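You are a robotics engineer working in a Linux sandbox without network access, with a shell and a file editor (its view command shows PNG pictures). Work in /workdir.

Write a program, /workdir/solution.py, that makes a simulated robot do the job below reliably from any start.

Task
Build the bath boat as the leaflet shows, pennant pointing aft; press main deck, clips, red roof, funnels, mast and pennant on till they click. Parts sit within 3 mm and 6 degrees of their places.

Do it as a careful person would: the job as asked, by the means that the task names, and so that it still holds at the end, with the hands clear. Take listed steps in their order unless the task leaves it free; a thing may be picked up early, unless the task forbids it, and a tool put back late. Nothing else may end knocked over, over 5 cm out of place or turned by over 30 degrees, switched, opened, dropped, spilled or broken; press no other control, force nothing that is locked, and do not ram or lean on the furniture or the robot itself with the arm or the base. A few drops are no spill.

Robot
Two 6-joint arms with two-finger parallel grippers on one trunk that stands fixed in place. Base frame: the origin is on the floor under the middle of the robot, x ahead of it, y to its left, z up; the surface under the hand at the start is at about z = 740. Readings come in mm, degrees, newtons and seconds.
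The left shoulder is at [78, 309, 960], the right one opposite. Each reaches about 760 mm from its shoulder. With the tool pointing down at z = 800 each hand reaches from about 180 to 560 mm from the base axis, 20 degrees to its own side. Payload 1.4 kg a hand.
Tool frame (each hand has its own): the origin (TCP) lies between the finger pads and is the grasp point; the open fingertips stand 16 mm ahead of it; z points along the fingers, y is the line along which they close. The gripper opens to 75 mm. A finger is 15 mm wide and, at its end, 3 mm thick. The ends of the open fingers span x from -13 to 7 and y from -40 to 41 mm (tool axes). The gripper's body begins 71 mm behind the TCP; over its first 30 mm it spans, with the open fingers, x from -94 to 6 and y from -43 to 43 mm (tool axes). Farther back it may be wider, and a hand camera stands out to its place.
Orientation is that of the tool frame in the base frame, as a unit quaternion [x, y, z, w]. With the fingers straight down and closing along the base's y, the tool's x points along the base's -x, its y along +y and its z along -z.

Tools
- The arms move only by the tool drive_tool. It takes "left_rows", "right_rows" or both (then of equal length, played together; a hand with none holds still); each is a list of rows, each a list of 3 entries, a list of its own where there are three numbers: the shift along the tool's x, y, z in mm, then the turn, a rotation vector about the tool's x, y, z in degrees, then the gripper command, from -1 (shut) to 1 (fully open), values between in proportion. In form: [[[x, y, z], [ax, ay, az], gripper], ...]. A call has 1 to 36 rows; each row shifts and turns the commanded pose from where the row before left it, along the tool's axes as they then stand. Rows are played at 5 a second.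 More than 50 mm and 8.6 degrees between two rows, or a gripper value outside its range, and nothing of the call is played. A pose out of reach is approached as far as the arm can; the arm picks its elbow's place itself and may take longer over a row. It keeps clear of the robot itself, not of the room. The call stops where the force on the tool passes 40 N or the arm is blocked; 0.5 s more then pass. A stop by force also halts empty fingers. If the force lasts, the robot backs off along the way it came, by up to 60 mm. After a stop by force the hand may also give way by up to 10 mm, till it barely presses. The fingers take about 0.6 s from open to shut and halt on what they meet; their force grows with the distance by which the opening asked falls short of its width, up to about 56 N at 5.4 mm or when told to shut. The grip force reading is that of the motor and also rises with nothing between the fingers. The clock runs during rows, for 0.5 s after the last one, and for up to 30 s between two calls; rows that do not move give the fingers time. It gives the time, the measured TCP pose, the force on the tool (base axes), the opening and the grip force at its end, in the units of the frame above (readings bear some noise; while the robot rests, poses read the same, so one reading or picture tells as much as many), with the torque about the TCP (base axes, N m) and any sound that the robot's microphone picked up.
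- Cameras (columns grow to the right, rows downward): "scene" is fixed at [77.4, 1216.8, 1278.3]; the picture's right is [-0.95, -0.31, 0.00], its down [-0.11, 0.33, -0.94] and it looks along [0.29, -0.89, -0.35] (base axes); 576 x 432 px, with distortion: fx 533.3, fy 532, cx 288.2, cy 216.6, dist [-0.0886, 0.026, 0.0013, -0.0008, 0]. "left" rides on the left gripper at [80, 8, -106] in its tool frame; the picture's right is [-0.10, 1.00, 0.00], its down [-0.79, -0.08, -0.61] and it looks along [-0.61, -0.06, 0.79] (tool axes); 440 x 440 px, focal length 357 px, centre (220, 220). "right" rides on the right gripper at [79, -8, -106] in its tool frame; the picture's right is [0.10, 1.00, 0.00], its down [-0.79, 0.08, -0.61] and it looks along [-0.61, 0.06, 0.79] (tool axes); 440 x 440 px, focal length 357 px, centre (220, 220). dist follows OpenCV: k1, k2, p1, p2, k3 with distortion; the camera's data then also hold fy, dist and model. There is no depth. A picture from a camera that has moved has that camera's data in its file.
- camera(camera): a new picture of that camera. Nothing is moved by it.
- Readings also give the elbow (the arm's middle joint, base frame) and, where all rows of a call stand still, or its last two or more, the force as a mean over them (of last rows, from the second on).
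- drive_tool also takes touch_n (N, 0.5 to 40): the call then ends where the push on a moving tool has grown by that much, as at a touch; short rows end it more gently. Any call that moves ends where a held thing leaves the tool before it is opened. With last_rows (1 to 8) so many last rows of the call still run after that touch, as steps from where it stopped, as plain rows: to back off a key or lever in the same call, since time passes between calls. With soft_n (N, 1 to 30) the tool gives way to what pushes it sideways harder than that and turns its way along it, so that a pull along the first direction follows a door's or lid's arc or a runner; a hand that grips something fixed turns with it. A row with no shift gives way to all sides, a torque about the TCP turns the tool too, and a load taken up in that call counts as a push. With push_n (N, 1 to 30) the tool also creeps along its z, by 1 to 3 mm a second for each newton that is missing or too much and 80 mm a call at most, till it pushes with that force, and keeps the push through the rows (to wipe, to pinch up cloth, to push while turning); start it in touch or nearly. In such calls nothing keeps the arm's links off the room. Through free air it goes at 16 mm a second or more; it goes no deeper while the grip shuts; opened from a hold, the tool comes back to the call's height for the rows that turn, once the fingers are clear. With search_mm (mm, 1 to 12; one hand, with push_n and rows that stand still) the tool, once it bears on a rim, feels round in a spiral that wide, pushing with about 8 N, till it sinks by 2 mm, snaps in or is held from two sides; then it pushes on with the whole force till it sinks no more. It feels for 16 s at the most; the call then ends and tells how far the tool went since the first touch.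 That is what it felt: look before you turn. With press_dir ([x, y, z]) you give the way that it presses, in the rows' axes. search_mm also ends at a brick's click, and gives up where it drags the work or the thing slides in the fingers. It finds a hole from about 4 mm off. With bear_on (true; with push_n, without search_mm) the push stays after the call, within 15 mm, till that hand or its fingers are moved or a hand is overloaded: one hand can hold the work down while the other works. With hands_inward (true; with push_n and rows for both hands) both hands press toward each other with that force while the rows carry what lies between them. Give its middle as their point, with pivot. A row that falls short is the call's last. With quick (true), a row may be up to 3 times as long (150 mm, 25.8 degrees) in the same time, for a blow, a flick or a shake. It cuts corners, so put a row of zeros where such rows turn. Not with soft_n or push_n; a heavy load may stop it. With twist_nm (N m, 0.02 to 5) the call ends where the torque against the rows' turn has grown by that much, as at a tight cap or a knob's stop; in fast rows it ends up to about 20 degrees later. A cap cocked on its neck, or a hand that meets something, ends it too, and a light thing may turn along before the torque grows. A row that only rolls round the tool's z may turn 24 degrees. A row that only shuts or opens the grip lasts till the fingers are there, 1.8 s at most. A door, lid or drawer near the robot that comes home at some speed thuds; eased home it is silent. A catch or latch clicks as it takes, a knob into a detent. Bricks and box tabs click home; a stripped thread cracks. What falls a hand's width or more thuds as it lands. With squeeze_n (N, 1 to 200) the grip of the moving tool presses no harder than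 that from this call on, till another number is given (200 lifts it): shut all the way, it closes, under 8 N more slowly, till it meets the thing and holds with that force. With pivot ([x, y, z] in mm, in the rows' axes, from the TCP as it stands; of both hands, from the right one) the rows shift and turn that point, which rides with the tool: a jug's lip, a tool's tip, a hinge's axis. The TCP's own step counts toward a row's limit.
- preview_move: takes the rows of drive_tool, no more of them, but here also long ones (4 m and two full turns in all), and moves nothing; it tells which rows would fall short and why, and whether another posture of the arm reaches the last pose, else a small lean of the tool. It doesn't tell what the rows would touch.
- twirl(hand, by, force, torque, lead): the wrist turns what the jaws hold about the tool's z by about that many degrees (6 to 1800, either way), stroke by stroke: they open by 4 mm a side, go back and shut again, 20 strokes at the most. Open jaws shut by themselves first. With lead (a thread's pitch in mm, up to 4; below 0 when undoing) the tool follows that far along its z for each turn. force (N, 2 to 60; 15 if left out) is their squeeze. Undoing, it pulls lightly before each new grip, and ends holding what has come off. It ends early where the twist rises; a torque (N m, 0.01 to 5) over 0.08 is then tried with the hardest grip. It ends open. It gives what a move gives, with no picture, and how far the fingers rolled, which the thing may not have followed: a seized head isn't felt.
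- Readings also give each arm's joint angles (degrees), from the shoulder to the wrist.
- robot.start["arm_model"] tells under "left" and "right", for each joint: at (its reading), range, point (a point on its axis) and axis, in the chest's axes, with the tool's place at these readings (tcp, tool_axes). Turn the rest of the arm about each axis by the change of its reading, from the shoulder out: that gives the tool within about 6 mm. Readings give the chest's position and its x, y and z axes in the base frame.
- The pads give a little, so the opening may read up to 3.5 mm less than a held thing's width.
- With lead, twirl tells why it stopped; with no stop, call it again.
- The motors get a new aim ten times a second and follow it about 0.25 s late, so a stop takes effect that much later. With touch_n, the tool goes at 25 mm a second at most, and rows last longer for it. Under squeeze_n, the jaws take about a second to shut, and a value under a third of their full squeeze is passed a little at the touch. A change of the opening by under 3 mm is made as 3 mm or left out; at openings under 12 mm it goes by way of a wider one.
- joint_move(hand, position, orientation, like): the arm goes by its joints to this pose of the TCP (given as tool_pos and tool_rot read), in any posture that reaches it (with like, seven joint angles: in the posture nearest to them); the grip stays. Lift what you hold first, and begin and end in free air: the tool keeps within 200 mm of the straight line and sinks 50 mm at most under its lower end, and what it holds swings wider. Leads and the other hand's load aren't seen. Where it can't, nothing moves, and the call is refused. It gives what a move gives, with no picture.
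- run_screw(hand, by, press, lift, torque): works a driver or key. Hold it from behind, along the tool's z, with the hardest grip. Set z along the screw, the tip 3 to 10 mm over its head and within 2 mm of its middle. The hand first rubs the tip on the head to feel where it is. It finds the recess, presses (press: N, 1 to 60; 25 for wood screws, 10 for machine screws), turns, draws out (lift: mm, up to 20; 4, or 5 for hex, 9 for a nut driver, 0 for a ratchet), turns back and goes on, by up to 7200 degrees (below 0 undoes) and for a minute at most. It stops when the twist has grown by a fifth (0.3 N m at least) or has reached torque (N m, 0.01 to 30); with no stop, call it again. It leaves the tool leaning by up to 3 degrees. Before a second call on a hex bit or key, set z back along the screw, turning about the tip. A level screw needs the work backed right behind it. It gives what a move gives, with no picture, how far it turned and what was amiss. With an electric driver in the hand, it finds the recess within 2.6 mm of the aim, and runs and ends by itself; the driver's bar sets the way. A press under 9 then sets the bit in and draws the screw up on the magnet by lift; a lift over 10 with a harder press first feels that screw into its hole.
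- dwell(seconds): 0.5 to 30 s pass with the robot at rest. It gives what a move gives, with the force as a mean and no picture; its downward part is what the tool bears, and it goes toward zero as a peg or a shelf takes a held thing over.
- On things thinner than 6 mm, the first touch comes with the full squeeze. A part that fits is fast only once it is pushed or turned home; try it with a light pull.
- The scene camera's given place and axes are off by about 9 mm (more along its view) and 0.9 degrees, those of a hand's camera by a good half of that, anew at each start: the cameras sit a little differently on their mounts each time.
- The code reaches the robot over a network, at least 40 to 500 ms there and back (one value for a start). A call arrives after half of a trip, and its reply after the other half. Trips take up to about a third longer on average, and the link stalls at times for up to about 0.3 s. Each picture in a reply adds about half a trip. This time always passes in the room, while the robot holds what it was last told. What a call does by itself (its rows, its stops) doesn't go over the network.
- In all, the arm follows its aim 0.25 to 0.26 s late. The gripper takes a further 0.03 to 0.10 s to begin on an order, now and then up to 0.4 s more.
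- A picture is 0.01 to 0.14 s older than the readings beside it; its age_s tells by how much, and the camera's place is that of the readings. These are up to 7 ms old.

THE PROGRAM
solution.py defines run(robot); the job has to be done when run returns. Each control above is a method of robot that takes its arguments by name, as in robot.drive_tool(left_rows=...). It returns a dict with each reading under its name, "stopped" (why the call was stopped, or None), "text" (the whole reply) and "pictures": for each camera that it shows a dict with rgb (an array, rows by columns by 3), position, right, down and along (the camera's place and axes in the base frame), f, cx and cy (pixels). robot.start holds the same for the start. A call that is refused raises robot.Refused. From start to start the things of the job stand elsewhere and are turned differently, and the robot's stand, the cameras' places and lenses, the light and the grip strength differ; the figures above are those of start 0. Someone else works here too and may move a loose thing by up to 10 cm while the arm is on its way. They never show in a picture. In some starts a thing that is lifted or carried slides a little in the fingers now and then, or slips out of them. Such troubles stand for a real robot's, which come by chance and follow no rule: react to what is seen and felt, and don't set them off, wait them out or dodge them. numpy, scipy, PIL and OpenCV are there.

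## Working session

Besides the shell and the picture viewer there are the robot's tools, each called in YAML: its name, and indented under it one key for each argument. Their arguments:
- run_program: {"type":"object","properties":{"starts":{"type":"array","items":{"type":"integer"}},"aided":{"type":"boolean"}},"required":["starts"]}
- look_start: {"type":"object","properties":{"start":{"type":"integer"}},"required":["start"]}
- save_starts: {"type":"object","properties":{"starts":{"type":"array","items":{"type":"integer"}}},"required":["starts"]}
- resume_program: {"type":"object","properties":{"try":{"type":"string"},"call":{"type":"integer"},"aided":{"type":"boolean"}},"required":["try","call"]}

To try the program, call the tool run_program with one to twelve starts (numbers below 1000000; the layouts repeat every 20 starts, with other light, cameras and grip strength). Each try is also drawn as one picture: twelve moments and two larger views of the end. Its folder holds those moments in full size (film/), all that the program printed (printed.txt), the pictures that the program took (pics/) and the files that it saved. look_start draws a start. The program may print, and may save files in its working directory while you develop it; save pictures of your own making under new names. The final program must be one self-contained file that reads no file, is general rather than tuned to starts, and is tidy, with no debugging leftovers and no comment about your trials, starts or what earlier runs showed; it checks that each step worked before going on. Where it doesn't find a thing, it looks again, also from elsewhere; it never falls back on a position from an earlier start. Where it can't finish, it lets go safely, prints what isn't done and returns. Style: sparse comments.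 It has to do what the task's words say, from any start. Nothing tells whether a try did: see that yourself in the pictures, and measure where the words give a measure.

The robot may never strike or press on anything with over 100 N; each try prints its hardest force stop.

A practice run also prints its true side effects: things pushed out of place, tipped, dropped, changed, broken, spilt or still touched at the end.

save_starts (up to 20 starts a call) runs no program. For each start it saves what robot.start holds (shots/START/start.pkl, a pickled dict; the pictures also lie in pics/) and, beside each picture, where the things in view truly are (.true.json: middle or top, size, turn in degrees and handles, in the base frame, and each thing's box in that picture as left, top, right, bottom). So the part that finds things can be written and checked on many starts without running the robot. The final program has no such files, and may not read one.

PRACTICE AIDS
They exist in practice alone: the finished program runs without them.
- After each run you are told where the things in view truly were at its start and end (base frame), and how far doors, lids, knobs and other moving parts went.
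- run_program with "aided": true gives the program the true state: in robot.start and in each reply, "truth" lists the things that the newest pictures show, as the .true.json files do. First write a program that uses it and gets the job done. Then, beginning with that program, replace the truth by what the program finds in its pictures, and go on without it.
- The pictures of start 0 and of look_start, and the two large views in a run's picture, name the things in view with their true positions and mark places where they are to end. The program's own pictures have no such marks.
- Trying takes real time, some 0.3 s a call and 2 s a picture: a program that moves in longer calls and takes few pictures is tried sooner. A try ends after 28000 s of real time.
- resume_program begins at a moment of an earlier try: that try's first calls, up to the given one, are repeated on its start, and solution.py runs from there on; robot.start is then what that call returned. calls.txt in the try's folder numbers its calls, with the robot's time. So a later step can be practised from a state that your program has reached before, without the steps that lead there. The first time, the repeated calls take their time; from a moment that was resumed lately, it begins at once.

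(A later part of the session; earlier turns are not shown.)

```bash
cd /workdir; ls; ls src dev runs; wc -l src/*
```

```text
dev
pics
runs
shots
solution.py
src
start0
dev:
ba.py
ba0.py
ba1.py
ba2.py
ba3.pkl
ba3.py
ba4.pkl
ba4.py
base.py
cams0.pkl
crop.py
dbg.py
fing.pkl
fing.py
geo.py
hook.py
kin0.py
kin1.py
lm.py
mk.py
mont.py
pm.py
pred.pkl
rect.py
t1.py
t1_0.pkl
t2.pkl
t2.py
t3.pkl
t3.py
t4.py
t5.py
v.py
vis.py
vis0.py

runs:
002_start1
003_start0
004_start1
005_start3
006_start0
007_start0
007_start10
007_start2
007_start4
007_start9
008_start0
009_start0

src:
geo.py
job.py
kin.py
parts.py
plan.py
vis.py
world.py
   94 src/geo.py
  188 src/job.py
   27 src/kin.py
  143 src/parts.py
  125 src/plan.py
  246 src/vis.py
  321 src/world.py
 1144 total
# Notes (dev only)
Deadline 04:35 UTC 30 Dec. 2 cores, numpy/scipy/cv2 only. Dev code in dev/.
```

```bash
cd /workdir; cat src/geo.py src/vis.py
```

```text
from functools import cached_property
from itertools import product

import cv2
import numpy as np
from scipy.spatial.transform import Rotation


def rot(axis, degrees):
    return Rotation.from_euler(axis, degrees, degrees=True).as_matrix()


def pose(R=None, p=(0, 0, 0)):
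    T = np.eye(4)
    T[:3, 3] = p
    if R is not None:
        T[:3, :3] = R
    return T


def at(x=0.0, y=0.0, z=0.0, yaw=0.0):
    return pose(rot('z', yaw), (x, y, z))


def inv(T):
    return pose(T[:3, :3].T, -T[:3, :3].T @ T[:3, 3])


def apply(T, points):
    return np.asarray(points, float) @ T[:3, :3].T + T[:3, 3]


def twist(v):
    """Pose from a shift (mm) and a rotation vector (degrees)."""
    return pose(Rotation.from_rotvec(v[3:], degrees=True).as_matrix(), v[:3])


def untwist(T):
    return np.r_[T[:3, 3], Rotation.from_matrix(T[:3, :3]).as_rotvec(degrees=True)]


def yaw_of(T):
    return np.degrees(np.arctan2(T[1, 0] - T[0, 1], T[0, 0] + T[1, 1]))


def tilt_of(T):
    return np.degrees(np.arccos(np.clip(T[2, 2], -1, 1)))


def wrap(angle, period=360.0):
    return (angle + period / 2) % period - period / 2


def norm(v):
    return np.linalg.norm(v, axis=-1)


def unit(v):
    return v / np.maximum(norm(v), 1e-9)[..., None]


def loft(rings, colours, closed=False, bevel=0.0, place=None):
    """Solid through anticlockwise rings, listed from below; closed joins the last ring to the first."""
    n, m = len(rings[0]), len(rings)
    colours = [colours] * m if isinstance(colours, str) else colours
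    faces = [([k * n + i, k * n + (i + 1) % n, (k + 1) % m * n + (i + 1) % n, (k + 1) % m * n + i], colours[k])
             for k in range(m if closed else m - 1) for i in range(n)]
    if not closed:
        faces += [(list(range(n))[::-1], colours[0]), (list(range((m - 1) * n, m * n)), colours[-1])]
    points = np.vstack(rings)
    return points if place is None else apply(place, points), faces, bevel


def level(outline, z):
    return np.c_[outline, np.full(len(outline), z)]


def rectangle(length, width, x=0.0, y=0.0):
    return np.array([[-1, -1], [1, -1], [1, 1], [-1, 1]]) * [length / 2, width / 2] + [x, y]


def box(length, width, z0, z1, colour, x=0.0, y=0.0, **more):
    return loft([level(rectangle(length, width, x, y), z) for z in (z0, z1)], colour, **more)


def lathe(profile, colours, x=0.0, y=0.0, sides=24, **more):
    a = np.arange(sides) * 2 * np.pi / sides
    circle = np.c_[np.cos(a), np.sin(a)] / np.cos(np.pi / sides) ** 0.67
    return loft([level(circle * r + [x, y], z) for r, z in profile], colours, **more)


def adjoint(T):
    R = T[:3, :3]
    return np.block([[R, np.radians(np.cross(T[:3, 3], R.T).T)], [np.zeros((3, 3)), R]])
from geo import *

# Hue and its tolerance in degrees, then the ranges of saturation and of value.
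PALETTE = {
    'red': (5, 6, 0.68, 1.0, 0.1, 1.0),
    'orange': (27, 6, 0.76, 1.0, 0.25, 1.0),
    'brown': (26, 7, 0.62, 0.78, 0.12, 0.58),
    'skin': (29, 7, 0.5, 0.76, 0.25, 1.0),
    'tan': (45, 12, 0.32, 0.68, 0.42, 1.0),
    'yellow': (47, 8, 0.7, 1.0, 0.2, 1.0),
    'green': (131, 14, 0.47, 0.8, 0.12, 1.0),
    'blue': (213, 11, 0.6, 1.0, 0.12, 1.0),
    'pink': (338, 12, 0.48, 0.78, 0.2, 1.0),
    'white': (0, 180, 0.0, 0.25, 0.48, 1.0),
    'grey': (0, 180, 0.0, 0.22, 0.3, 1.0),
    'black': (0, 180, 0.0, 0.4, 0.0, 0.3),
    'finger': (0, 180, 0.0, 1.0, 0.0, 0.34),
    'tray': (130, 16, 0.24, 0.4, 0.25, 1.0),
}
COLOURS = list(PALETTE)
FOCAL, MIDDLE, SIDE = 356.8, 219.5, 440
GAMMA = 1.5


class Shape:
    """Triangles and edges of a union of solids."""

    def __init__(self, *solids):
        points, tris, edges = [], [], []
        for V, faces, bevel in solids:
            base, sides = sum(map(len, points)), {}
            points.append(V)
            for face, colour in faces:
                normal = unit(np.cross(V[face], np.roll(V[face], -1, 0)).sum(0))
                tris += [(base + np.array([face[0], a, b]), normal, COLOURS.index(colour))
                         for a, b in zip(face[1:], face[2:])]
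                for a, b in zip(face, face[1:] + face[:1]):
                    sides[a, b] = normal, colour
            edges += [(base + a, base + b, *sides[a, b], *sides[b, a], bevel) for a, b in sides if a < b]
        self.V = np.vstack(points)
        self.tris, self.normals, self.colours = map(np.array, zip(*tris))
        self.a, self.b, self.n1, c1, self.n2, c2, self.bevel = map(np.array, zip(*edges))
        self.crease = ((self.n1 * self.n2).sum(1) < 0.82) | (c1 != c2)
        self.centre = (self.V.min(0) + self.V.max(0)) / 2
        self.radius = norm(self.V - self.centre).max()

    @cached_property
    def skin(self):
        """Points spread over the surface, about 3 mm apart."""
        points = []
        for a, b, c in self.V[self.tris]:
            n = int(max(norm(b - a), norm(c - a)) / 2) + 2
            u, v = np.meshgrid(np.linspace(0, 1, n), np.linspace(0, 1, n))
            points.append(a + np.c_[u[u + v < 1.001], v[u + v < 1.001]] @ [b - a, c - a])
        points = np.vstack([self.V] + points)
        return points[np.unique(np.round(points / 2.5), axis=0, return_index=True)[1]]


def project(X):
    return X[..., :2] / np.maximum(X[..., 2:], 1.0) * FOCAL + MIDDLE


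def rays(uv):
    return np.concatenate([(uv - MIDDLE) / FOCAL, np.ones_like(uv[..., :1])], -1)


def in_frame(uv, border=4):
    return ((uv >= border) & (uv <= SIDE - 1 - border)).all(-1)


def cast(uv, scene):
    """Depth, normal, colour and owner of the nearest surface at each pixel; scene maps names to (shape, pose)."""
    D = rays(uv)
    depth, normal = np.full(len(D), 1e5), np.zeros((len(D), 3))
    colour, owner = np.full(len(D), -1), np.full(len(D), '', object)
    for name, (shape, T) in scene.items():
        V = apply(T, shape.V)
        q = project(V)
        near = np.flatnonzero((uv >= q.min(0)).all(1) & (uv <= q.max(0)).all(1) & (depth > V[:, 2].min()))
        if not len(near):
            continue
        N = shape.normals @ T[:3, :3].T
        d = (N * V[shape.tris[:, 0]]).sum(1)
        front = np.flatnonzero(d < 0)
        P = V[shape.tris[front]]
        W, ray = np.cross(P, np.roll(P, -1, 1)).astype(np.float32), D[near].astype(np.float32)
        i, j = np.nonzero((ray @ W[:, 0].T <= 0) & (ray @ W[:, 1].T <= 0) & (ray @ W[:, 2].T <= 0))
        i, j = near[i], front[j]
        z = d[j] / np.minimum((D[i] * N[j]).sum(1), -1e-9)
        order = np.argsort(-z)
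        order = order[z[order] < depth[i[order]]]
        i, j = i[order], j[order]
        depth[i], normal[i], colour[i], owner[i] = z[order], N[j], shape.colours[j], name
    return depth, normal, colour, owner


def edge_points(shape, T, step):
    """Points on the outline and the creases: in the part's frame, with their normals in the picture."""
    eye = inv(T)[:3, 3]
    A, B = shape.V[shape.a], shape.V[shape.b]
    ray = unit(eye - (A + B) / 2)
    f1, f2 = (shape.n1 * ray).sum(1), (shape.n2 * ray).sum(1)
    rim = (f1 > 0) != (f2 > 0)
    a, b = apply(T, A), apply(T, B)
    use = (rim | (shape.crease & (np.minimum(f1, f2) > 0.1))) & (np.minimum(a[:, 2], b[:, 2]) > 15)
    length = np.minimum(norm(project(a) - project(b)), 900) * use
    count = np.diff(np.r_[0, np.round(np.cumsum(length) / step)]).astype(int)
    e = np.repeat(np.arange(len(A)), count)
    t = (np.arange(len(e)) - np.repeat(np.cumsum(count) - count, count) + 0.5) / count[e]
    P = A[e] + t[:, None] * (B - A)[e]
    mid = unit(shape.n1 + shape.n2)[e]
    side = unit(np.cross((B - A)[e], eye - P))
    side *= np.sign((side * mid).sum(1) + 1e-9)[:, None]
    half = np.maximum((mid * shape.n1[e]).sum(1), 0.5)[:, None]
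    rounded = P + shape.bevel[e, None] * (np.where(rim[e, None], side, mid) - mid / half)
    return {'P': rounded, 'sharp': P, 'n': unit((side @ T[:3, :3].T)[:, :2]), 'e': e, 't': t}


def pick(table, rows):
    return {key: value[rows] for key, value in table.items()}


def visible_edges(name, scene, up, step=3.0, gap=1.8):
    """The edge points of one thing that show, with what is expected on their two sides."""
    shape, T = scene[name]
    s = edge_points(shape, T, step)
    s = pick(s, in_frame(project(apply(T, s['P']))))
    X = apply(T, s['sharp'])
    uv = project(X)
    hits = cast(np.vstack([uv, uv - gap * s['n'], uv + gap * s['n']]), scene)
    depth, normal, colour, owner = (h.reshape(3, len(X), *h.shape[1:]) for h in hits)
    ahead = X[:, 2] - depth
    facing = np.abs((normal[0] * unit(X)).sum(1))
    shows = ahead[0] * np.maximum(facing, 0.25) < 0.7
    shows &= ~((owner[1:] != name) & (ahead[1:] > 4)).any(0) & (owner[1:] == name).any(0)
    flat = (colour[1] == colour[2]) & ((normal[1] * normal[2]).sum(1) > 0.9)
    shows &= ~(flat & (np.abs(depth[1] - depth[2]) < 5))
    s.update(inner=colour[1], outer=colour[2], flat=flat, rise=(normal[2] - normal[1]) @ up,
             outline=(owner[1] == name) & (owner[2] != name))
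    return pick(s, shows)


def hsv(image):
    """Hue, value, and a saturation that is freed of the camera's tone curve."""
    top, low = image.max(2), image.min(2)
    return cv2.cvtColor(image, cv2.COLOR_RGB2HSV)[..., 0], 1 - (low + 0.02) * (1.2 - top) / (1.2 - low) / (top + 0.02), top


def warmth_of(rgb):
    """Log ratios of red to blue on the pale green trays: their median tells the colour cast."""
    image = cv2.GaussianBlur(rgb.astype(np.float32) / 255, (0, 0), 1.5)[::4, ::4].copy()
    h, s, v = hsv(image)
    tray = image[(abs(h - 125) < 45) & (abs(s - 0.32) < 0.13) & (abs(v - 0.6) < 0.28)]
    return np.log(tray[:, 0] / tray[:, 2]) + 0.04


class Picture:
    def __init__(self, rgb, warmth=0.0):
        image = rgb.astype(np.float32) / 255
        self.image = image ** GAMMA
        image = cv2.GaussianBlur(image, (0, 0), 0.7)
        gains = np.exp(np.float32([-0.5, 0, 0.5]) * np.float32(warmth) * (1 - image.min(2, keepdims=True) ** 10))
        h, s, v = hsv(np.minimum(image * gains, 1))

        def within(x, low, high, soft):
            return np.exp(-0.5 * (np.maximum(np.maximum(low - x, x - high), 0) / soft) ** 2)

        self.like = np.array([within(wrap(h - hue), -span, span, 4) * within(s, s0, s1, 0.045) * within(v, v0, v1, 0.06)
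                              for hue, span, s0, s1, v0, v1 in PALETTE.values()])
        self.like[[COLOURS.index('white'), COLOURS.index('grey')]] *= 1 - 0.8 * self.like[-1]
        soft = cv2.GaussianBlur(self.image, (0, 0), 1.3)
        gx, gy = (cv2.Sobel(soft, cv2.CV_32F, *d) / 4 / (norm(soft)[..., None] + 0.25) for d in ((1, 0), (0, 1)))
        self.tensor = np.stack([(gx * gx).sum(2), 2 * (gx * gy).sum(2), (gy * gy).sum(2)], -1)

    def likeness(self, colour, uv):
        q = np.clip(np.round(uv), 0, SIDE - 1).astype(int)
        return self.like[colour, q[..., 1], q[..., 0]]

    def match(self, s, uv, reach):
        """Offset to the most fitting edge along each normal, and how good that edge is."""
        k = np.arange(-reach - 2, reach + 2.01, 0.5)
        line = uv[:, None] + k[:, None] * s['n'][:, None]
        across = (s['n'][:, ::-1] * [1, -1])[:, None]
        profile = sum(cv2.remap(self.image, (line + o * across).astype(np.float32), None, cv2.INTER_CUBIC,
                                borderMode=cv2.BORDER_REPLICATE) for o in (-1, 0, 1)) / 3
        change = profile[:, 5:-3] - profile[:, 3:-5]
        slope = norm(change)
        contrast = slope / (norm(profile[:, 4:-4]) + 0.25)
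        inner, outer = s['inner'][:, None], s['outer'][:, None]
        own, other = self.likeness(inner, line), self.likeness(outer, line)
        before = np.where(inner < 0, 1 - 0.7 * other[:, :-8], own[:, :-8])
        after = np.where(outer < 0, 1 - 0.7 * own[:, 8:], other[:, 8:])
        wrong_way = (inner == outer) & (np.abs(s['rise']) > 0.5)[:, None] & (change.sum(2) * s['rise'][:, None] < 0)
        good = np.minimum(contrast / 0.1, np.sqrt(contrast / 0.1)) * (0.25 + 0.75 * before) * (0.25 + 0.75 * after)
        good *= np.where(wrong_way, 0.3, 1.0)
        k = k[4:-4]
        peak = (slope[:, 1:-1] >= slope[:, :-2]) & (slope[:, 1:-1] > slope[:, 2:])
        score = peak * (good * np.exp(-0.5 * (k / (0.7 * reach)) ** 2))[:, 1:-1]
        i, j = np.arange(len(uv)), score.argmax(1) + 1
        left, top, right = slope[i, j - 1], slope[i, j], slope[i, j + 1]
        fine = np.clip(0.5 * (left - right) / np.minimum(left - 2 * top + right, -1e-6), -1, 1)
        return k[j] + 0.5 * fine, np.minimum(good[i, j], 1.0) * peak[i, j - 1]

    def best_shift(self, s, uv, radius):
        """The shift in the picture that lays the expected edges best over real ones."""
        every = max(1, len(uv) // 120)
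        s, uv = pick(s, slice(None, None, every)), uv[::every]
        k = 2 * np.arange(-(radius // 2), radius // 2 + 1)
        shifts = np.stack(np.meshgrid(k, k), -1).reshape(-1, 1, 2)
        q = np.clip(np.round(uv + shifts), 0, SIDE - 1).astype(int)
        nx, ny = s['n'].T
        edge = (self.tensor[q[..., 1], q[..., 0]] * np.c_[nx * nx, nx * ny, ny * ny]).sum(2)
        sides = (uv + shifts - 2.5 * s['n'], uv + shifts + 2.5 * s['n'])
        own, other = ([self.likeness(s[c], p) for p in sides] for c in ('inner', 'outer'))
        before = np.where(s['inner'] < 0, 1 - 0.7 * other[0], own[0])
        after = np.where(s['outer'] < 0, 1 - 0.7 * own[1], other[1])
        score = (np.minimum(np.sqrt(np.abs(edge)) / 0.12, 1) * (0.15 + before) * (0.15 + after)).mean(1)
        return shifts[(score * np.exp(-0.25 * (norm(shifts[:, 0]) / radius) ** 2)).argmax(), 0]


def edge_terms(s, T, offset, weight):
    """Normal equations for a small move of a thing in its own frame, allowing for a common bias of its edges."""
    X = apply(T, s['P'])
    G = np.c_[s['n'], -(s['n'] * X[:, :2]).sum(1) / X[:, 2]] * FOCAL / X[:, 2:] @ T[:3, :3]
    J = np.c_[G, np.radians(np.cross(s['P'], G)), s['n'], s['outline']]
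    H, g = J.T @ (J * weight[:, None]), J.T @ (weight * offset)
    K = H[:6, 6:] @ np.linalg.inv(H[6:, 6:] + np.diag([40, 40, 12]))
    H, g = H[:6, :6] - K @ H[6:, :6], g[:6] - K @ g[6:]
    limit = np.linalg.inv(np.eye(6) + H * np.repeat([0.1, 0.07], 3) ** 2)
    return limit @ H, limit @ g


def edge_weight(offset, strength, reach):
    scale = 0.35 * reach
    return 0.3 * (strength / (1 + (offset / scale) ** 2) / scale) ** 2


def silhouette(shape, T, colour=None, shrink=1):
    V = apply(T, shape.V)[shape.tris]
    front = ((shape.normals @ T[:3, :3].T * V[:, 0]).sum(1) < 0) & (V[..., 2].min(1) > 10)
    if colour is not None:
        front &= shape.colours == colour
    mask = np.zeros((SIDE // shrink, SIDE // shrink), np.uint8)
    for corners in np.round(((project(V[front]) + 0.5) / shrink - 0.5) * 8).astype(np.int32):
        cv2.fillConvexPoly(mask, corners, 1, shift=3)
    return mask
```

```bash
cd /workdir; cat src/parts.py src/kin.py
```

```text
from vis import *

TABLE, TRAY = 740.0, 744.6
LYING = pose(rot('x', 90))


def boat_outline(*starboard):
    half = np.array(starboard, float) * [1, -1]
    return np.vstack([half, half[::-1] * [1, -1]])


def inset(outline, by):
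    n = unit(np.roll(outline, -1, 0) - outline)[:, ::-1] * [-1, 1]
    m = np.roll(n, 1, 0)
    return outline + by * (n + m) / (1 + (n * m).sum(1))[:, None]


def hull_shape():
    rim = boat_outline((-99.8, 55), (53.8, 55), (98.8, 44.1), (128.8, 25.1), (140.8, 8))
    walls = [(5.9, 0), (0, 33.8), (0, 44), (2.4, 44), (2.4, 33), (2.8, 32.5), (8.2, 5)]
    solids = [loft([level(inset(rim, by), z) for by, z in walls], ['red'] + ['white'] * 3 + ['red'] * 3)]
    for x, length, width in ((-53.7, 55.4, 43.3), (32.7, 71.2, 37.3)):
        solids.append(loft([level(rectangle(length - by, width - by, x), z)
                            for by, z in ((0, 5), (0, 12), (5.8, 12), (5.8, 5))], 'red', closed=True))
    for y in (40, -40):
        for aft, fore, top in ((-141.5, -132.6, 41.5), (-132.6, -122.6, 25), (-122.6, -99.8, 41.5)):
            solids.append(box(fore - aft, 10, 16.3, top, 'red', (aft + fore) / 2, y))
    return Shape(*solids)


def deck_shape():
    edge = boat_outline((-116.8, 50.8), (32.9, 50.8), (76.8, 40.1), (105.4, 21.9), (116.1, 6.7))
    rings = [lathe([(14.2, 4.3), (14.2, 8.8), (11.7, 8.8), (11.7, 4.3)], 'tan', x, y, closed=True)
             for x, y in ((-99.6, 29.6), (-99.6, -29.6), (65.2, 0))]
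    pegs = [lathe([(r, 4.3), (r, top)], 'tan', x, y, sides=16)
            for x, y, r, top in ((33.2, 28, 4.8, 15.4), (33.2, -28, 4.8, 15.4), (98.3, 0, 3.4, 14.5))]
    return Shape(loft([level(edge, 0), level(edge, 4.3)], 'tan'),
                 box(67.6, 40.8, 4.3, 19.9, 'tan', -32, bevel=1.5), *rings, *pegs)


def wheel_shape():
    return Shape(*[lathe([(21.9, z), (21.9, z + 3.2)], 'yellow', place=LYING, sides=32) for z in (-33, 29.8)],
                 *[box(3, 41.8, -29.8, 29.8, 'yellow', place=LYING @ at(yaw=a)) for a in (0, 60, 120)],
                 lathe([(4, -46.8), (4, 46.8)], 'grey', place=LYING, sides=12))


def sailor_shape(colour):
    return Shape(lathe([(10.4, 0), (11.1, 16), (10, 23.7), (6, 27.4)], colour),
                 lathe([(6, 27.4), (8, 32.4), (7.5, 39.6)], 'skin'),
                 lathe([(9.5, 39.6), (9.5, 42.4), (6, 44.4)], 'white'))


def stack(colour, *steps):
    bottoms = [0] + [top for _, top in steps]
    return [lathe([(r, z), (r, top)], colour) for (r, top), z in zip(steps, bottoms)]


SHAPES = {
    'hull': hull_shape(),
    'deck': deck_shape(),
    'wheel': wheel_shape(),
    'motor': Shape(box(47.6, 35.6, 0, 22.6, 'green', bevel=2), lathe([(11.6, 22.6), (11.6, 23.9)], 'white')),
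    'ballast': Shape(box(61.4, 30.1, 0, 19.7, 'grey', bevel=1.5)),
    'clip': Shape(box(25.4, 11.6, 7.1, 17.2, 'black', bevel=1.5), box(8.1, 10, 0, 7.1, 'black')),
    'cabin': Shape(box(76.6, 48.7, 0, 30.9, 'white', bevel=0.5)),
    'sun deck': Shape(box(83.2, 55.3, 0, 12, 'blue', bevel=0.5), box(26.6, 26.6, 12, 21.8, 'blue', 20, bevel=1),
                      lathe([(6.7, 12), (6.7, 24.1)], 'blue', -22)),
    'life ring': Shape(lathe([(13.8, 0), (16.3, 2.5), (16.3, 6.7), (13.8, 9.2), (10.2, 9.2), (7.7, 6.7),
                              (7.7, 2.5), (10.2, 0)], 'orange', closed=True)),
    'wheelhouse': Shape(box(35.5, 35.5, 0, 27, 'white', bevel=0.5)),
    'roof': Shape(box(42.3, 42.3, 0, 12, 'red', bevel=0.5)),
    'orange sailor': sailor_shape('orange'),
    'green sailor': sailor_shape('green'),
    'blue sailor': sailor_shape('blue'),
    'mast': Shape(*stack('brown', (7.8, 12.4), (5.8, 69.8), (3.2, 82.4))),
    'funnel': Shape(lathe([(10, 0), (10, 36), (10, 46), (10, 56)], ['yellow', 'red', 'yellow', 'yellow']),
                    lathe([(5.5, 56), (5.5, 65.4)], 'yellow')),
    'pennant': Shape(lathe([(7, 0), (7, 18.6), (5, 20.6)], 'pink'),
                     loft([level([[-6, 2.9], [-6, 19.4], [-32.8, 12]], z) for z in (-1.5, 1.5)], 'pink', place=LYING)),
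    'crown': Shape(lathe([(12.4, 0), (12.4, 13.9), (6, 13.9), (6, 0)], 'black', closed=True)),
}

# Turns about the upright axis that leave a part looking the same; 0 stands for any turn.
SYMMETRY = {'hull': 360, 'deck': 360, 'sun deck': 360, 'pennant': 360, 'wheelhouse': 90, 'roof': 90,
            'wheel': 180, 'motor': 180, 'ballast': 180, 'clip': 180, 'cabin': 180}
STAND_HEIGHT = {'hull': TABLE, 'wheel': 774.4, 'clip': 747.0}

# The leaflet's steps: name, kind, what carries it, its place there, how deep it engages, whether it clicks.
STEPS = [
    ('motor', 'motor', 'hull', (-53.7, 0, 5), 7, False),
    ('ballast', 'ballast', 'hull', (32.7, 0, 5), 7, False),
    ('deck', 'deck', 'hull', (20.7, 0, 35), 9, True),
    ('wheel', 'wheel', 'hull', (-127.6, 0, 29), 17, False),
    ('port clip', 'clip', 'hull', (-127.6, 40, 34.4), 7, True),
    ('starboard clip', 'clip', 'hull', (-127.6, -40, 34.4), 7, True),
    ('cabin', 'cabin', 'deck', (-32, 0, 4.3), 16, False),
    ('sun deck', 'sun deck', 'cabin', (0, 0, 23), 8, False),
    ('life ring', 'life ring', 'sun deck', (-22, 0, 12), 12, False),
    ('wheelhouse', 'wheelhouse', 'sun deck', (20, 0, 12), 10, False),
    ('roof', 'roof', 'wheelhouse', (0, 0, 19), 8, True),
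    ('orange sailor', 'orange sailor', 'deck', (65.2, 0, 4.3), 4.5, False),
    ('green sailor', 'green sailor', 'deck', (-99.6, 29.6, 4.3), 4.5, False),
    ('blue sailor', 'blue sailor', 'deck', (-99.6, -29.6, 4.3), 4.5, False),
    ('mast', 'mast', 'deck', (98.3, 0, 4.3), 10, True),
    ('port funnel', 'funnel', 'deck', (33.2, 28, 4.3), 11, True),
    ('starboard funnel', 'funnel', 'deck', (33.2, -28, 4.3), 11, True),
    ('pennant', 'pennant', 'mast', (0, 0, 69.8), 12.5, True),
    ('port crown', 'crown', 'port funnel', (0, 0, 56), 9.5, False),
    ('starboard crown', 'crown', 'starboard funnel', (0, 0, 56), 9.5, False),
]

# Ways to hold a part: where the fingertips go, the width there, and the headings of the hand in the part's frame.
ALONG, ACROSS, AROUND = (90, -90), (0, 180), tuple(range(-180, 180, 15))
GRIPS = {
    'hull': [((-98.6, 0, 33), 2.4, ALONG)],
    'motor': [((0, 0, 10), 47.6, ALONG), ((0, 0, 10), 35.6, ACROSS)],
    'ballast': [((0, 0, 10), 61.4, ALONG), ((0, 0, 10), 30.1, ACROSS)],
    'deck': [((-32, 0, 8), 67.6, ALONG), ((-12, 0, 8), 40.8, ACROSS)],
    'wheel': [((0, 0, 10), 3, ALONG)],
    'clip': [((0, y, 10), 25.4, ALONG) for y in (0, 3.5, -3.5)],
    'cabin': [((0, 0, 13), 48.7, ACROSS)],
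    'sun deck': [((20, 0, 15), 26.6, ALONG), ((0, 0, 4), 55.3, ACROSS)],
    'life ring': [((0, 0, 2.8), 32.6, AROUND)],
    'wheelhouse': [((0, 0, 12), 35.5, ALONG + ACROSS)],
    'roof': [((0, 0, 3.5), 42.3, ALONG + ACROSS)],
    'mast': [((0, 0, z), 11.6, AROUND) for z in (32, 48)],
    'funnel': [((0, 0, z), 20, AROUND) for z in (24, 38)],
    'pennant': [((0, 0, 4), 14, (0, 15, -15, 180, 165, -165))],
    'crown': [((0, 0, 3), 24.8, AROUND)],
    **{colour + ' sailor': [((0, 0, 9), 22, AROUND)] for colour in ('orange', 'green', 'blue')},
}

# Sections of a finger in the tool frame: z, near x, far x, inner y, outer y.
FINGER = np.array([[-60, 8.8, -70, 3.0, 25.5], [-46, 8.8, -60, 2.6, 19.5], [-36, 8.8, -49, 2.0, 15.2],
                   [-24, 8.8, -39.4, 1.5, 10.2], [-12, 8.3, -28.4, 0.7, 6.1], [-2, 8.4, -19.7, 0.1, 4.3],
                   [6, 8.3, -12.7, -0.1, 3.0], [13, 8.0, -5.3, -0.2, 2.0], [16, 5.1, -2.7, 0.1, 1.8]])


def gripper_shape(opening):
    fingers = [loft([level(np.array([[far, inner], [near, inner], [near, outer], [far, outer]])[::s] * [1, s]
                           + [0, s * opening / 2], z) for z, near, far, inner, outer in FINGER], 'finger')
               for s in (1, -1)]
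    return Shape(*fingers, box(108, 150, -100, -56, 'finger', -40))
from parts import *

UP = np.array([0.0, 0.0, 1.0])
DOWN = np.diag([-1.0, 1.0, -1.0])
UPPER_ARM, FOREARM = 264.0, 252.3


def posture(side, T):
    """Axes of the six joints, points on them, and the least margin to a limit (degrees, or mm of stretch)."""
    base = np.array([60.0, 300.0 if side == 'left' else -300.0, 960.0])
    x, _, z = T[:3, :3].T
    wrist = apply(T, [-44, 0, -166.5])
    out = unit((wrist - base) * [1, 1, 0])
    across = np.array([-out[1], out[0], 0])
    link = unit(z - across * (across @ z))
    knuckle, shoulder = wrist - 73.8 * link, base + 20 * out
    span = norm(knuckle - shoulder)
    rise = np.arctan2(knuckle[2] - shoulder[2], (knuckle - shoulder) @ out)
    rise += np.arccos(np.clip((UPPER_ARM ** 2 + span ** 2 - FOREARM ** 2) / (2 * UPPER_ARM * span), -1, 1))
    elbow = shoulder + UPPER_ARM * (np.cos(rise) * out + np.sin(rise) * UP)
    fore = unit(knuckle - elbow)
    sway = (link @ out) * -UP + link[2] * out
    pitch = np.degrees(np.arctan2(fore @ -sway, fore @ link))
    roll = np.degrees(np.arctan2(np.cross(sway, x) @ z, sway @ x))
    margin = min(UPPER_ARM + FOREARM - span, span - 200, 88 - abs(pitch - 13.75), 118 - abs(roll),
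                 70 - abs(np.degrees(np.arcsin(across @ z))))
    return np.array([UP, across, across, across, sway, z]), np.array([base, shoulder, elbow, knuckle, wrist, wrist]), margin
```

```bash
cd /workdir; cat src/world.py
```

```text
from kin import *

# Doubts of an arm's readings: joint offsets, shift of its base, sag, place of the fingers, play of the joints.
ARM_DOUBT = np.r_[0.6, 1.0, 1.0, 2.5, 1.5, 2.0, 8.0, 3.0, 3.0, 0.7, 0.7, 1.2, 1.5, [1.0] * 3, [0.4] * 3, [0.13] * 6]
LOOSE = (30, 30, 0.5, 0.4, 0.4, 30)
GOOD_FIT, SURE_FIT = 0.42, 0.55


class Frame:
    pose = np.eye(4)

    def lever(self, size):
        return np.zeros((6, size))


TABLE_TOP = Frame()


class Thing:
    def __init__(self, kind, key, first):
        self.kind, self.key, self.slot = kind, key, slice(first, first + 6)
        self.shape = SHAPES[kind]
        self.parent, self.local = None, np.eye(4)
        self.placed = False
        self.credit = 0

    @property
    def pose(self):
        return self.parent.pose @ self.local

    def lever(self, size):
        """How the pose, in its own frame, follows the estimated quantities."""
        M = adjoint(inv(self.local)) @ self.parent.lever(size)
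        M[:, self.slot] += np.eye(6)
        return M

    def adjust(self, step):
        self.local = self.local @ twist(step[self.slot])

    def covers(self, points):
        local = apply(inv(self.pose), points)
        return (np.abs(local - self.shape.centre) < np.ptp(self.shape.V, axis=0) / 2 + 1).all(1)


class Hand:
    """Where a hand truly is: its reading, put right by the estimated errors of its arm."""

    def __init__(self, side, first):
        self.side, self.slot = side, slice(first, first + len(ARM_DOUBT))
        self.errors = np.zeros(len(ARM_DOUBT))
        self.read = self.pose = self.mount = np.eye(4)
        self.opening = 75.0
        self.warmth = np.zeros(1)

    def loads(self, T):
        axes, points, _ = posture(self.side, T)
        return axes, points, (np.cross(apply(T, [-40, 0, -110]) - points, -UP) * axes).sum(1)[1:5] / 300

    def truly(self, T):
        axes, points, load = self.loads(T)
        e = self.errors
        turns = Rotation.from_rotvec(axes * (e[:6] + e[19:] + np.r_[0, load * e[9:13], 0])[:, None], degrees=True)
        for R, point in zip(turns.as_matrix()[::-1], points[::-1]):
            T = pose(R, point - R @ point) @ T
        return pose(p=e[6:9]) @ T @ twist(e[13:19])

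    def reading_for(self, T):
        read = T
        for _ in range(4):
            read = read @ inv(self.truly(read)) @ T
        return read

    def lever(self, size):
        axes, points, load = self.loads(self.read)
        R = self.read[:3, :3]
        J = np.c_[np.radians(np.cross(axes, self.read[:3, 3] - points)) @ R, axes @ R].T
        M = np.zeros((6, size))
        M[:, self.slot] = np.hstack([J, np.r_[R.T, np.zeros((3, 3))], J[:, 1:5] * load, np.eye(6), J])
        return M

    def adjust(self, step):
        self.errors = self.errors + step[self.slot]
        self.pose = self.truly(self.read)


class World:
    """Kalman filter over the errors of both arms and the poses of all parts."""

    def __init__(self):
        n = len(ARM_DOUBT)
        self.hands = {'left': Hand('left', 0), 'right': Hand('right', n)}
        kinds = ['hull'] + [step[1] for step in STEPS]
        self.things = [Thing(kind, f'{kind} {i}', 2 * n + 6 * i) for i, kind in enumerate(kinds)]
        self.hull = self.things[0]
        self.size = 2 * n + 6 * len(kinds)
        self.cov = np.diag(np.r_[ARM_DOUBT, ARM_DOUBT, np.zeros(6 * len(kinds))] ** 2)

    def known(self):
        return [thing for thing in self.things if thing.parent]

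    def note(self, reply):
        for side, hand in self.hands.items():
            read = pose(Rotation.from_quat(reply[side + '_tool_rot']).as_matrix(), reply[side + '_tool_pos'])
            moved = norm(untwist(inv(hand.read) @ read) * [1, 1, 1, 4, 4, 4])
            if moved > 0.4:
                keep, play = np.exp(-moved / 12), np.arange(hand.slot.stop - 6, hand.slot.stop)
                hand.errors[-6:] *= keep
                self.cov[play] *= keep
                self.cov[:, play] *= keep
                drift = (0.015 * ARM_DOUBT[:-6]) ** 2 * min(moved, 300) / 100
                self.cov[hand.slot, hand.slot] += np.diag(np.r_[drift, (1 - keep ** 2) * ARM_DOUBT[-6:] ** 2])
            hand.read, hand.opening = read, reply[side + '_opening']
            hand.pose = hand.truly(read)

    def doubt(self, thing, sigma, frame=None):
        """Widen a thing's uncertainty, along the base's axes or those of a frame."""
        B = adjoint(inv(thing.pose) @ (pose(p=thing.pose[:3, 3]) if frame is None else frame))
        self.cov[thing.slot, thing.slot] += B * np.square(sigma) @ B.T

    def put(self, thing, parent, T, sigma, frame=None):
        thing.parent, thing.local = parent, inv(parent.pose) @ T
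        self.cov[thing.slot], self.cov[:, thing.slot] = 0, 0
        self.doubt(thing, sigma, frame)

    def relative(self, thing, other):
        """Pose of a thing as seen from a hand or another thing, its lever and its covariance."""
        T = inv(other.pose) @ thing.pose
        M = thing.lever(self.size) - adjoint(inv(T)) @ other.lever(self.size)
        return T, M, M @ self.cov @ M.T + 1e-6 * np.eye(6)

    def fuse(self, thing, hand, seen, H):
        for _ in range(2):
            T, M, S = self.relative(thing, hand)
            step = self.cov @ M.T @ np.linalg.solve(S, untwist(inv(T) @ seen))
            for item in self.known() + list(self.hands.values()):
                item.adjust(step)
        gain = M @ self.cov
        self.cov = self.cov - gain.T @ np.linalg.solve(np.eye(6) + H @ S, H) @ gain
        self.cov = (self.cov + self.cov.T) / 2


class Fit:
    def __init__(self, T, H=None, score=0.0, points=0, strain=0.0):
        self.T, self.H, self.score, self.points, self.strain = T, H, score, points, strain
        self.good = score > GOOD_FIT and strain < 40


class View:
    """One picture of a hand's camera, and the fitting of parts to it."""

    def __init__(self, world, hand, rgb):
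        if len(hand.warmth) < 20000:
            hand.warmth = np.r_[hand.warmth, warmth_of(rgb)]
        self.world, self.hand, self.picture = world, hand, Picture(rgb, np.median(hand.warmth))
        self.gripper = gripper_shape(hand.opening), inv(hand.mount)
        self.seen, self.missed = {}, set()

    def from_base(self):
        return inv(self.hand.pose @ self.hand.mount)

    def scene(self):
        C = self.from_base()
        return {'gripper': self.gripper, **{t.key: (t.shape, C @ t.pose) for t in self.world.known()}}

    def edges(self, thing, T, scene):
        step = np.clip(thing.shape.radius * FOCAL / max(T[2, 3], 50) / 25, 2.0, 5.0)
        return visible_edges(thing.key, {**scene, thing.key: (thing.shape, T)}, self.from_base()[:3, 2], step)

    def fit(self, thing, prior, S, scene, near=False):
        """The pose near a prior one (camera frame, covariance S) at which the thing's edges match best."""
        T, stiffness = prior, np.linalg.inv(S)
        s = self.edges(thing, T, scene)
        if len(s['P']) < 12:
            return Fit(T)
        uv = project(apply(T, s['P']))
        values, vectors = np.linalg.eigh(S)
        moves = np.array([project(apply(T @ twist(v), s['P'])) - uv for v in (vectors * np.sqrt(np.abs(values))).T])
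        spread = 2 if near else np.sqrt((moves ** 2).sum((0, 2)).mean())
        reaches = [r for r in (12, 9, 6, 4) if r < 2.5 * spread] + [3, 2, 2]
        if spread > 2:
            shift = self.picture.best_shift(s, uv, int(min(2.5 * spread, 44)))
            H, g = edge_terms(s, T, s['n'] @ shift, np.full(len(uv), 10 / len(uv)))
            T = T @ twist(np.linalg.solve(H + stiffness, g))
            reaches = [r for r in reaches if r < 5 + 0.15 * uv.std(0).max()]
        laid = prior
        for reach in reaches:
            if np.abs(project(apply(T, s['P'])) - project(apply(laid, s['P']))).max() > 4:
                s, laid = self.edges(thing, T, scene), T
                if len(s['P']) < 12:
                    return Fit(T)
            offset, strength = self.picture.match(s, project(apply(T, s['P'])), reach)
            H, g = edge_terms(s, T, offset, edge_weight(offset, strength, reach))
            T = T @ twist(np.linalg.solve(H + stiffness, g + stiffness @ untwist(inv(T) @ prior)))
        weight = np.where(s['inner'] == s['outer'], 0.5, 1.0)
        score = np.average(strength * np.exp(-0.5 * (offset / 1.1) ** 2), weights=weight)
        error = untwist(inv(prior) @ T)
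        return Fit(T, H, score, len(offset), error @ stiffness @ error)

    def follow(self, thing, near=False):
        T, _, S = self.world.relative(thing, self.hand)
        fit = self.fit(thing, inv(self.hand.mount) @ T, S, self.scene(), near)
        if fit.good:
            self.world.fuse(thing, self.hand, self.hand.mount @ fit.T, fit.H)
            self.seen[thing] = fit
            self.missed.discard(thing)
            thing.credit = min(thing.credit + 1, 2)
        elif fit.points and self.share(thing, fit.T) > 0.6:
            self.missed.add(thing)
            thing.credit -= 1
        return fit

    def share(self, thing, T):
        """The part of a thing that lies in the picture and is not hidden."""
        X = apply(T, thing.shape.skin[::len(thing.shape.skin) // 60])
        uv = project(X)
        depth = cast(uv, {key: item for key, item in self.scene().items() if key != thing.key})[0]
        return (in_frame(uv) & (depth > X[:, 2] - 2)).mean()

    def follow_all(self, but=()):
        def size(thing):
            T = scene[thing.key][1]
            uv = np.clip(project(apply(T, thing.shape.V)), 0, SIDE)
            return np.ptp(uv, axis=0).prod() * (apply(T, thing.shape.centre)[2] > 20)

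        scene = self.scene()
        sizes = {thing: size(thing) for thing in self.world.known()}
        for thing in sorted(sizes, key=lambda t: (t.parent is not self.hand, -sizes[t])):
            if sizes[thing] > 400 and thing not in but:
                if thing.parent is TABLE_TOP:
                    self.world.doubt(thing, (0.15, 0.15, 0, 0, 0, 12 / thing.shape.radius))
                self.follow(thing)

    def on_plane(self, uv, z):
        C = self.hand.pose @ self.hand.mount
        ray = C[:3, :3] @ rays(np.asarray(uv, float))
        return C[:3, 3] + ray * (z - C[2, 3]) / min(ray[2], -0.05)

    def guesses(self, thing, rests, free):
        """Poses on the table at which the thing would fill a patch of its colour, best first."""
        shape, C = thing.shape, self.from_base()
        like = cv2.resize(self.picture.like[shape.colours[0]], None, fx=0.5, fy=0.5, interpolation=cv2.INTER_AREA) * free
        _, _, stats, middles = cv2.connectedComponentsWithStats((like > 0.5).astype(np.uint8))
        like, free = (np.pad(a, 110).astype(np.float32) for a in (like, free))
        found = []
        for area, middle in zip(stats[1:, 4], middles[1:] * 2 + 0.5):
            for rest, turns in rests if area > 12 else ():
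                centre = apply(rest, shape.centre)
                spot = self.on_plane(middle, centre[2])
                across = shape.radius * FOCAL / 2 / apply(C, spot)[2]
                in_reach = spot[0] > 150 and across > 6 and np.hypot(spot[0] - 60, abs(spot[1]) - 300) < 625 + shape.radius
                for yaw in turns if in_reach and 0.08 < area / across ** 2 < 8 else ():
                    T = at(*spot, yaw) @ at(*-centre) @ rest
                    mask = silhouette(shape, C @ T, shape.colours[0], 2)
                    x, y, w, h = cv2.boundingRect(mask)
                    inside = np.pad(mask[y:y + h, x:x + w], 3)
                    around = cv2.dilate(inside, np.ones((7, 7), np.uint8)) - inside
                    m = int(min(0.5 * across + 2, 100))
                    window = np.s_[y + 107 - m:y + 113 + h + m, x + 107 - m:x + 113 + w + m]
                    hit, shown, spill = (cv2.matchTemplate(a[window], b.astype(np.float32), cv2.TM_CCORR)
                                         for a, b in ((like, inside), (free, inside), (like, around)))
                    score = hit / (np.maximum(shown, 0.5 * inside.sum()) + spill + 0.3 * np.maximum(area - hit, 1))
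                    dy, dx = np.unravel_index(score.argmax(), score.shape)
                    moved = self.on_plane(middle + 2 * np.array([dx - m, dy - m]), centre[2])
                    found.append((score.max(), pose(p=moved - spot) @ T))
        best = []
        for score, T in sorted(found, key=lambda f: -f[0]):
            if score > 0.45 and all(np.abs(untwist(inv(T) @ other)).max() > 25 for other in best):
                best.append(T)
        return best[:5]

    def search(self, things):
        """Look for loose things anywhere in the picture; where two claim one spot, the better fit wins."""
        keys = [thing.key for thing in things]
        scene = {key: item for key, item in self.scene().items() if key not in keys}
        free = 1 - np.max([silhouette(*item, shrink=2) for item in scene.values()], 0)
        C, claims = self.from_base(), []
        for thing in {thing.kind: thing for thing in things}.values():
            for guess in self.guesses(thing, upright(thing.kind), free):
                B = adjoint(inv(guess) @ pose(p=guess[:3, 3]))
                fit = self.fit(thing, C @ guess, B * np.square([4, 4, 3, 1.5, 1.5, 7]) @ B.T, scene)
                if fit.score > SURE_FIT and fit.points >= 40 and self.share(thing, fit.T) > (0.3 if thing.shape.radius > 100 else 0.6):
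                    claims.append((fit.score, thing.kind, guess, inv(C) @ fit.T))
        for _, kind, guess, T in sorted(claims, key=lambda claim: -claim[0]):
            rivals = [thing for thing in things if thing.kind == kind and thing not in self.seen]
            skin = apply(T, SHAPES[kind].skin[::7])
            if not rivals or any(other.covers(skin).mean() > 0.2 for other in self.seen):
                continue
            thing = min(rivals, key=lambda t: norm(t.pose[:3, 3] - T[:3, 3]) if t.parent else 150)
            before = thing.parent, thing.local, thing.credit, self.world.cov.copy()
            spot = self.on_plane(project(apply(C, T[:3, 3])), guess[2, 3])
            self.world.put(thing, TABLE_TOP, pose(rot('z', yaw_of(T @ inv(guess))) @ guess[:3, :3], spot), LOOSE)
            if kind == 'wheel':
                self.world.doubt(thing, (0, 0, 0, 0, 10, 0), thing.pose)
            thing.credit = 0
            if not self.follow(thing, near=True).good:
                thing.parent, thing.local, thing.credit, self.world.cov = before


def upright(kind):
    period = SYMMETRY.get(kind, 0)
    turns = -90 + wrap(np.arange(0, max(period, 1), 10), max(period, 1))
    T = at(z=STAND_HEIGHT.get(kind, TRAY))
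    return [(T @ pose(rot('y', roll)), turns) for roll in ((-20, 0, 20) if kind == 'wheel' else (0,))]


def find_mount(mount, pictures):
    """The camera's place on the hand, from the outline of the fingers at several openings."""
    T, stiffness = inv(mount), np.diag(np.array([6, 6, 6, 0.6, 0.6, 0.6]) ** -2.0)
    camera = adjoint(inv(mount))
    stiffness = camera.T @ stiffness @ camera
    for reach in (30, 24, 18, 12, 8, 6, 4, 3, 2, 2):
        H, g, scores = stiffness, stiffness @ untwist(inv(T) @ inv(mount)), []
        for picture, opening in pictures:
            s = visible_edges('gripper', {'gripper': (gripper_shape(opening), T)}, np.zeros(3))
            s = pick(s, s['outline'] & (s['sharp'][:, 2] > -40))
            offset, strength = picture.match(s, project(apply(T, s['P'])), reach)
            terms = edge_terms(s, T, offset, edge_weight(offset, strength, reach))
            H, g = H + terms[0], g + terms[1]
            scores.append((strength * np.exp(-0.5 * offset ** 2)).mean())
        T = T @ twist(np.linalg.solve(H, g))
    return inv(T), np.mean(scores)
```

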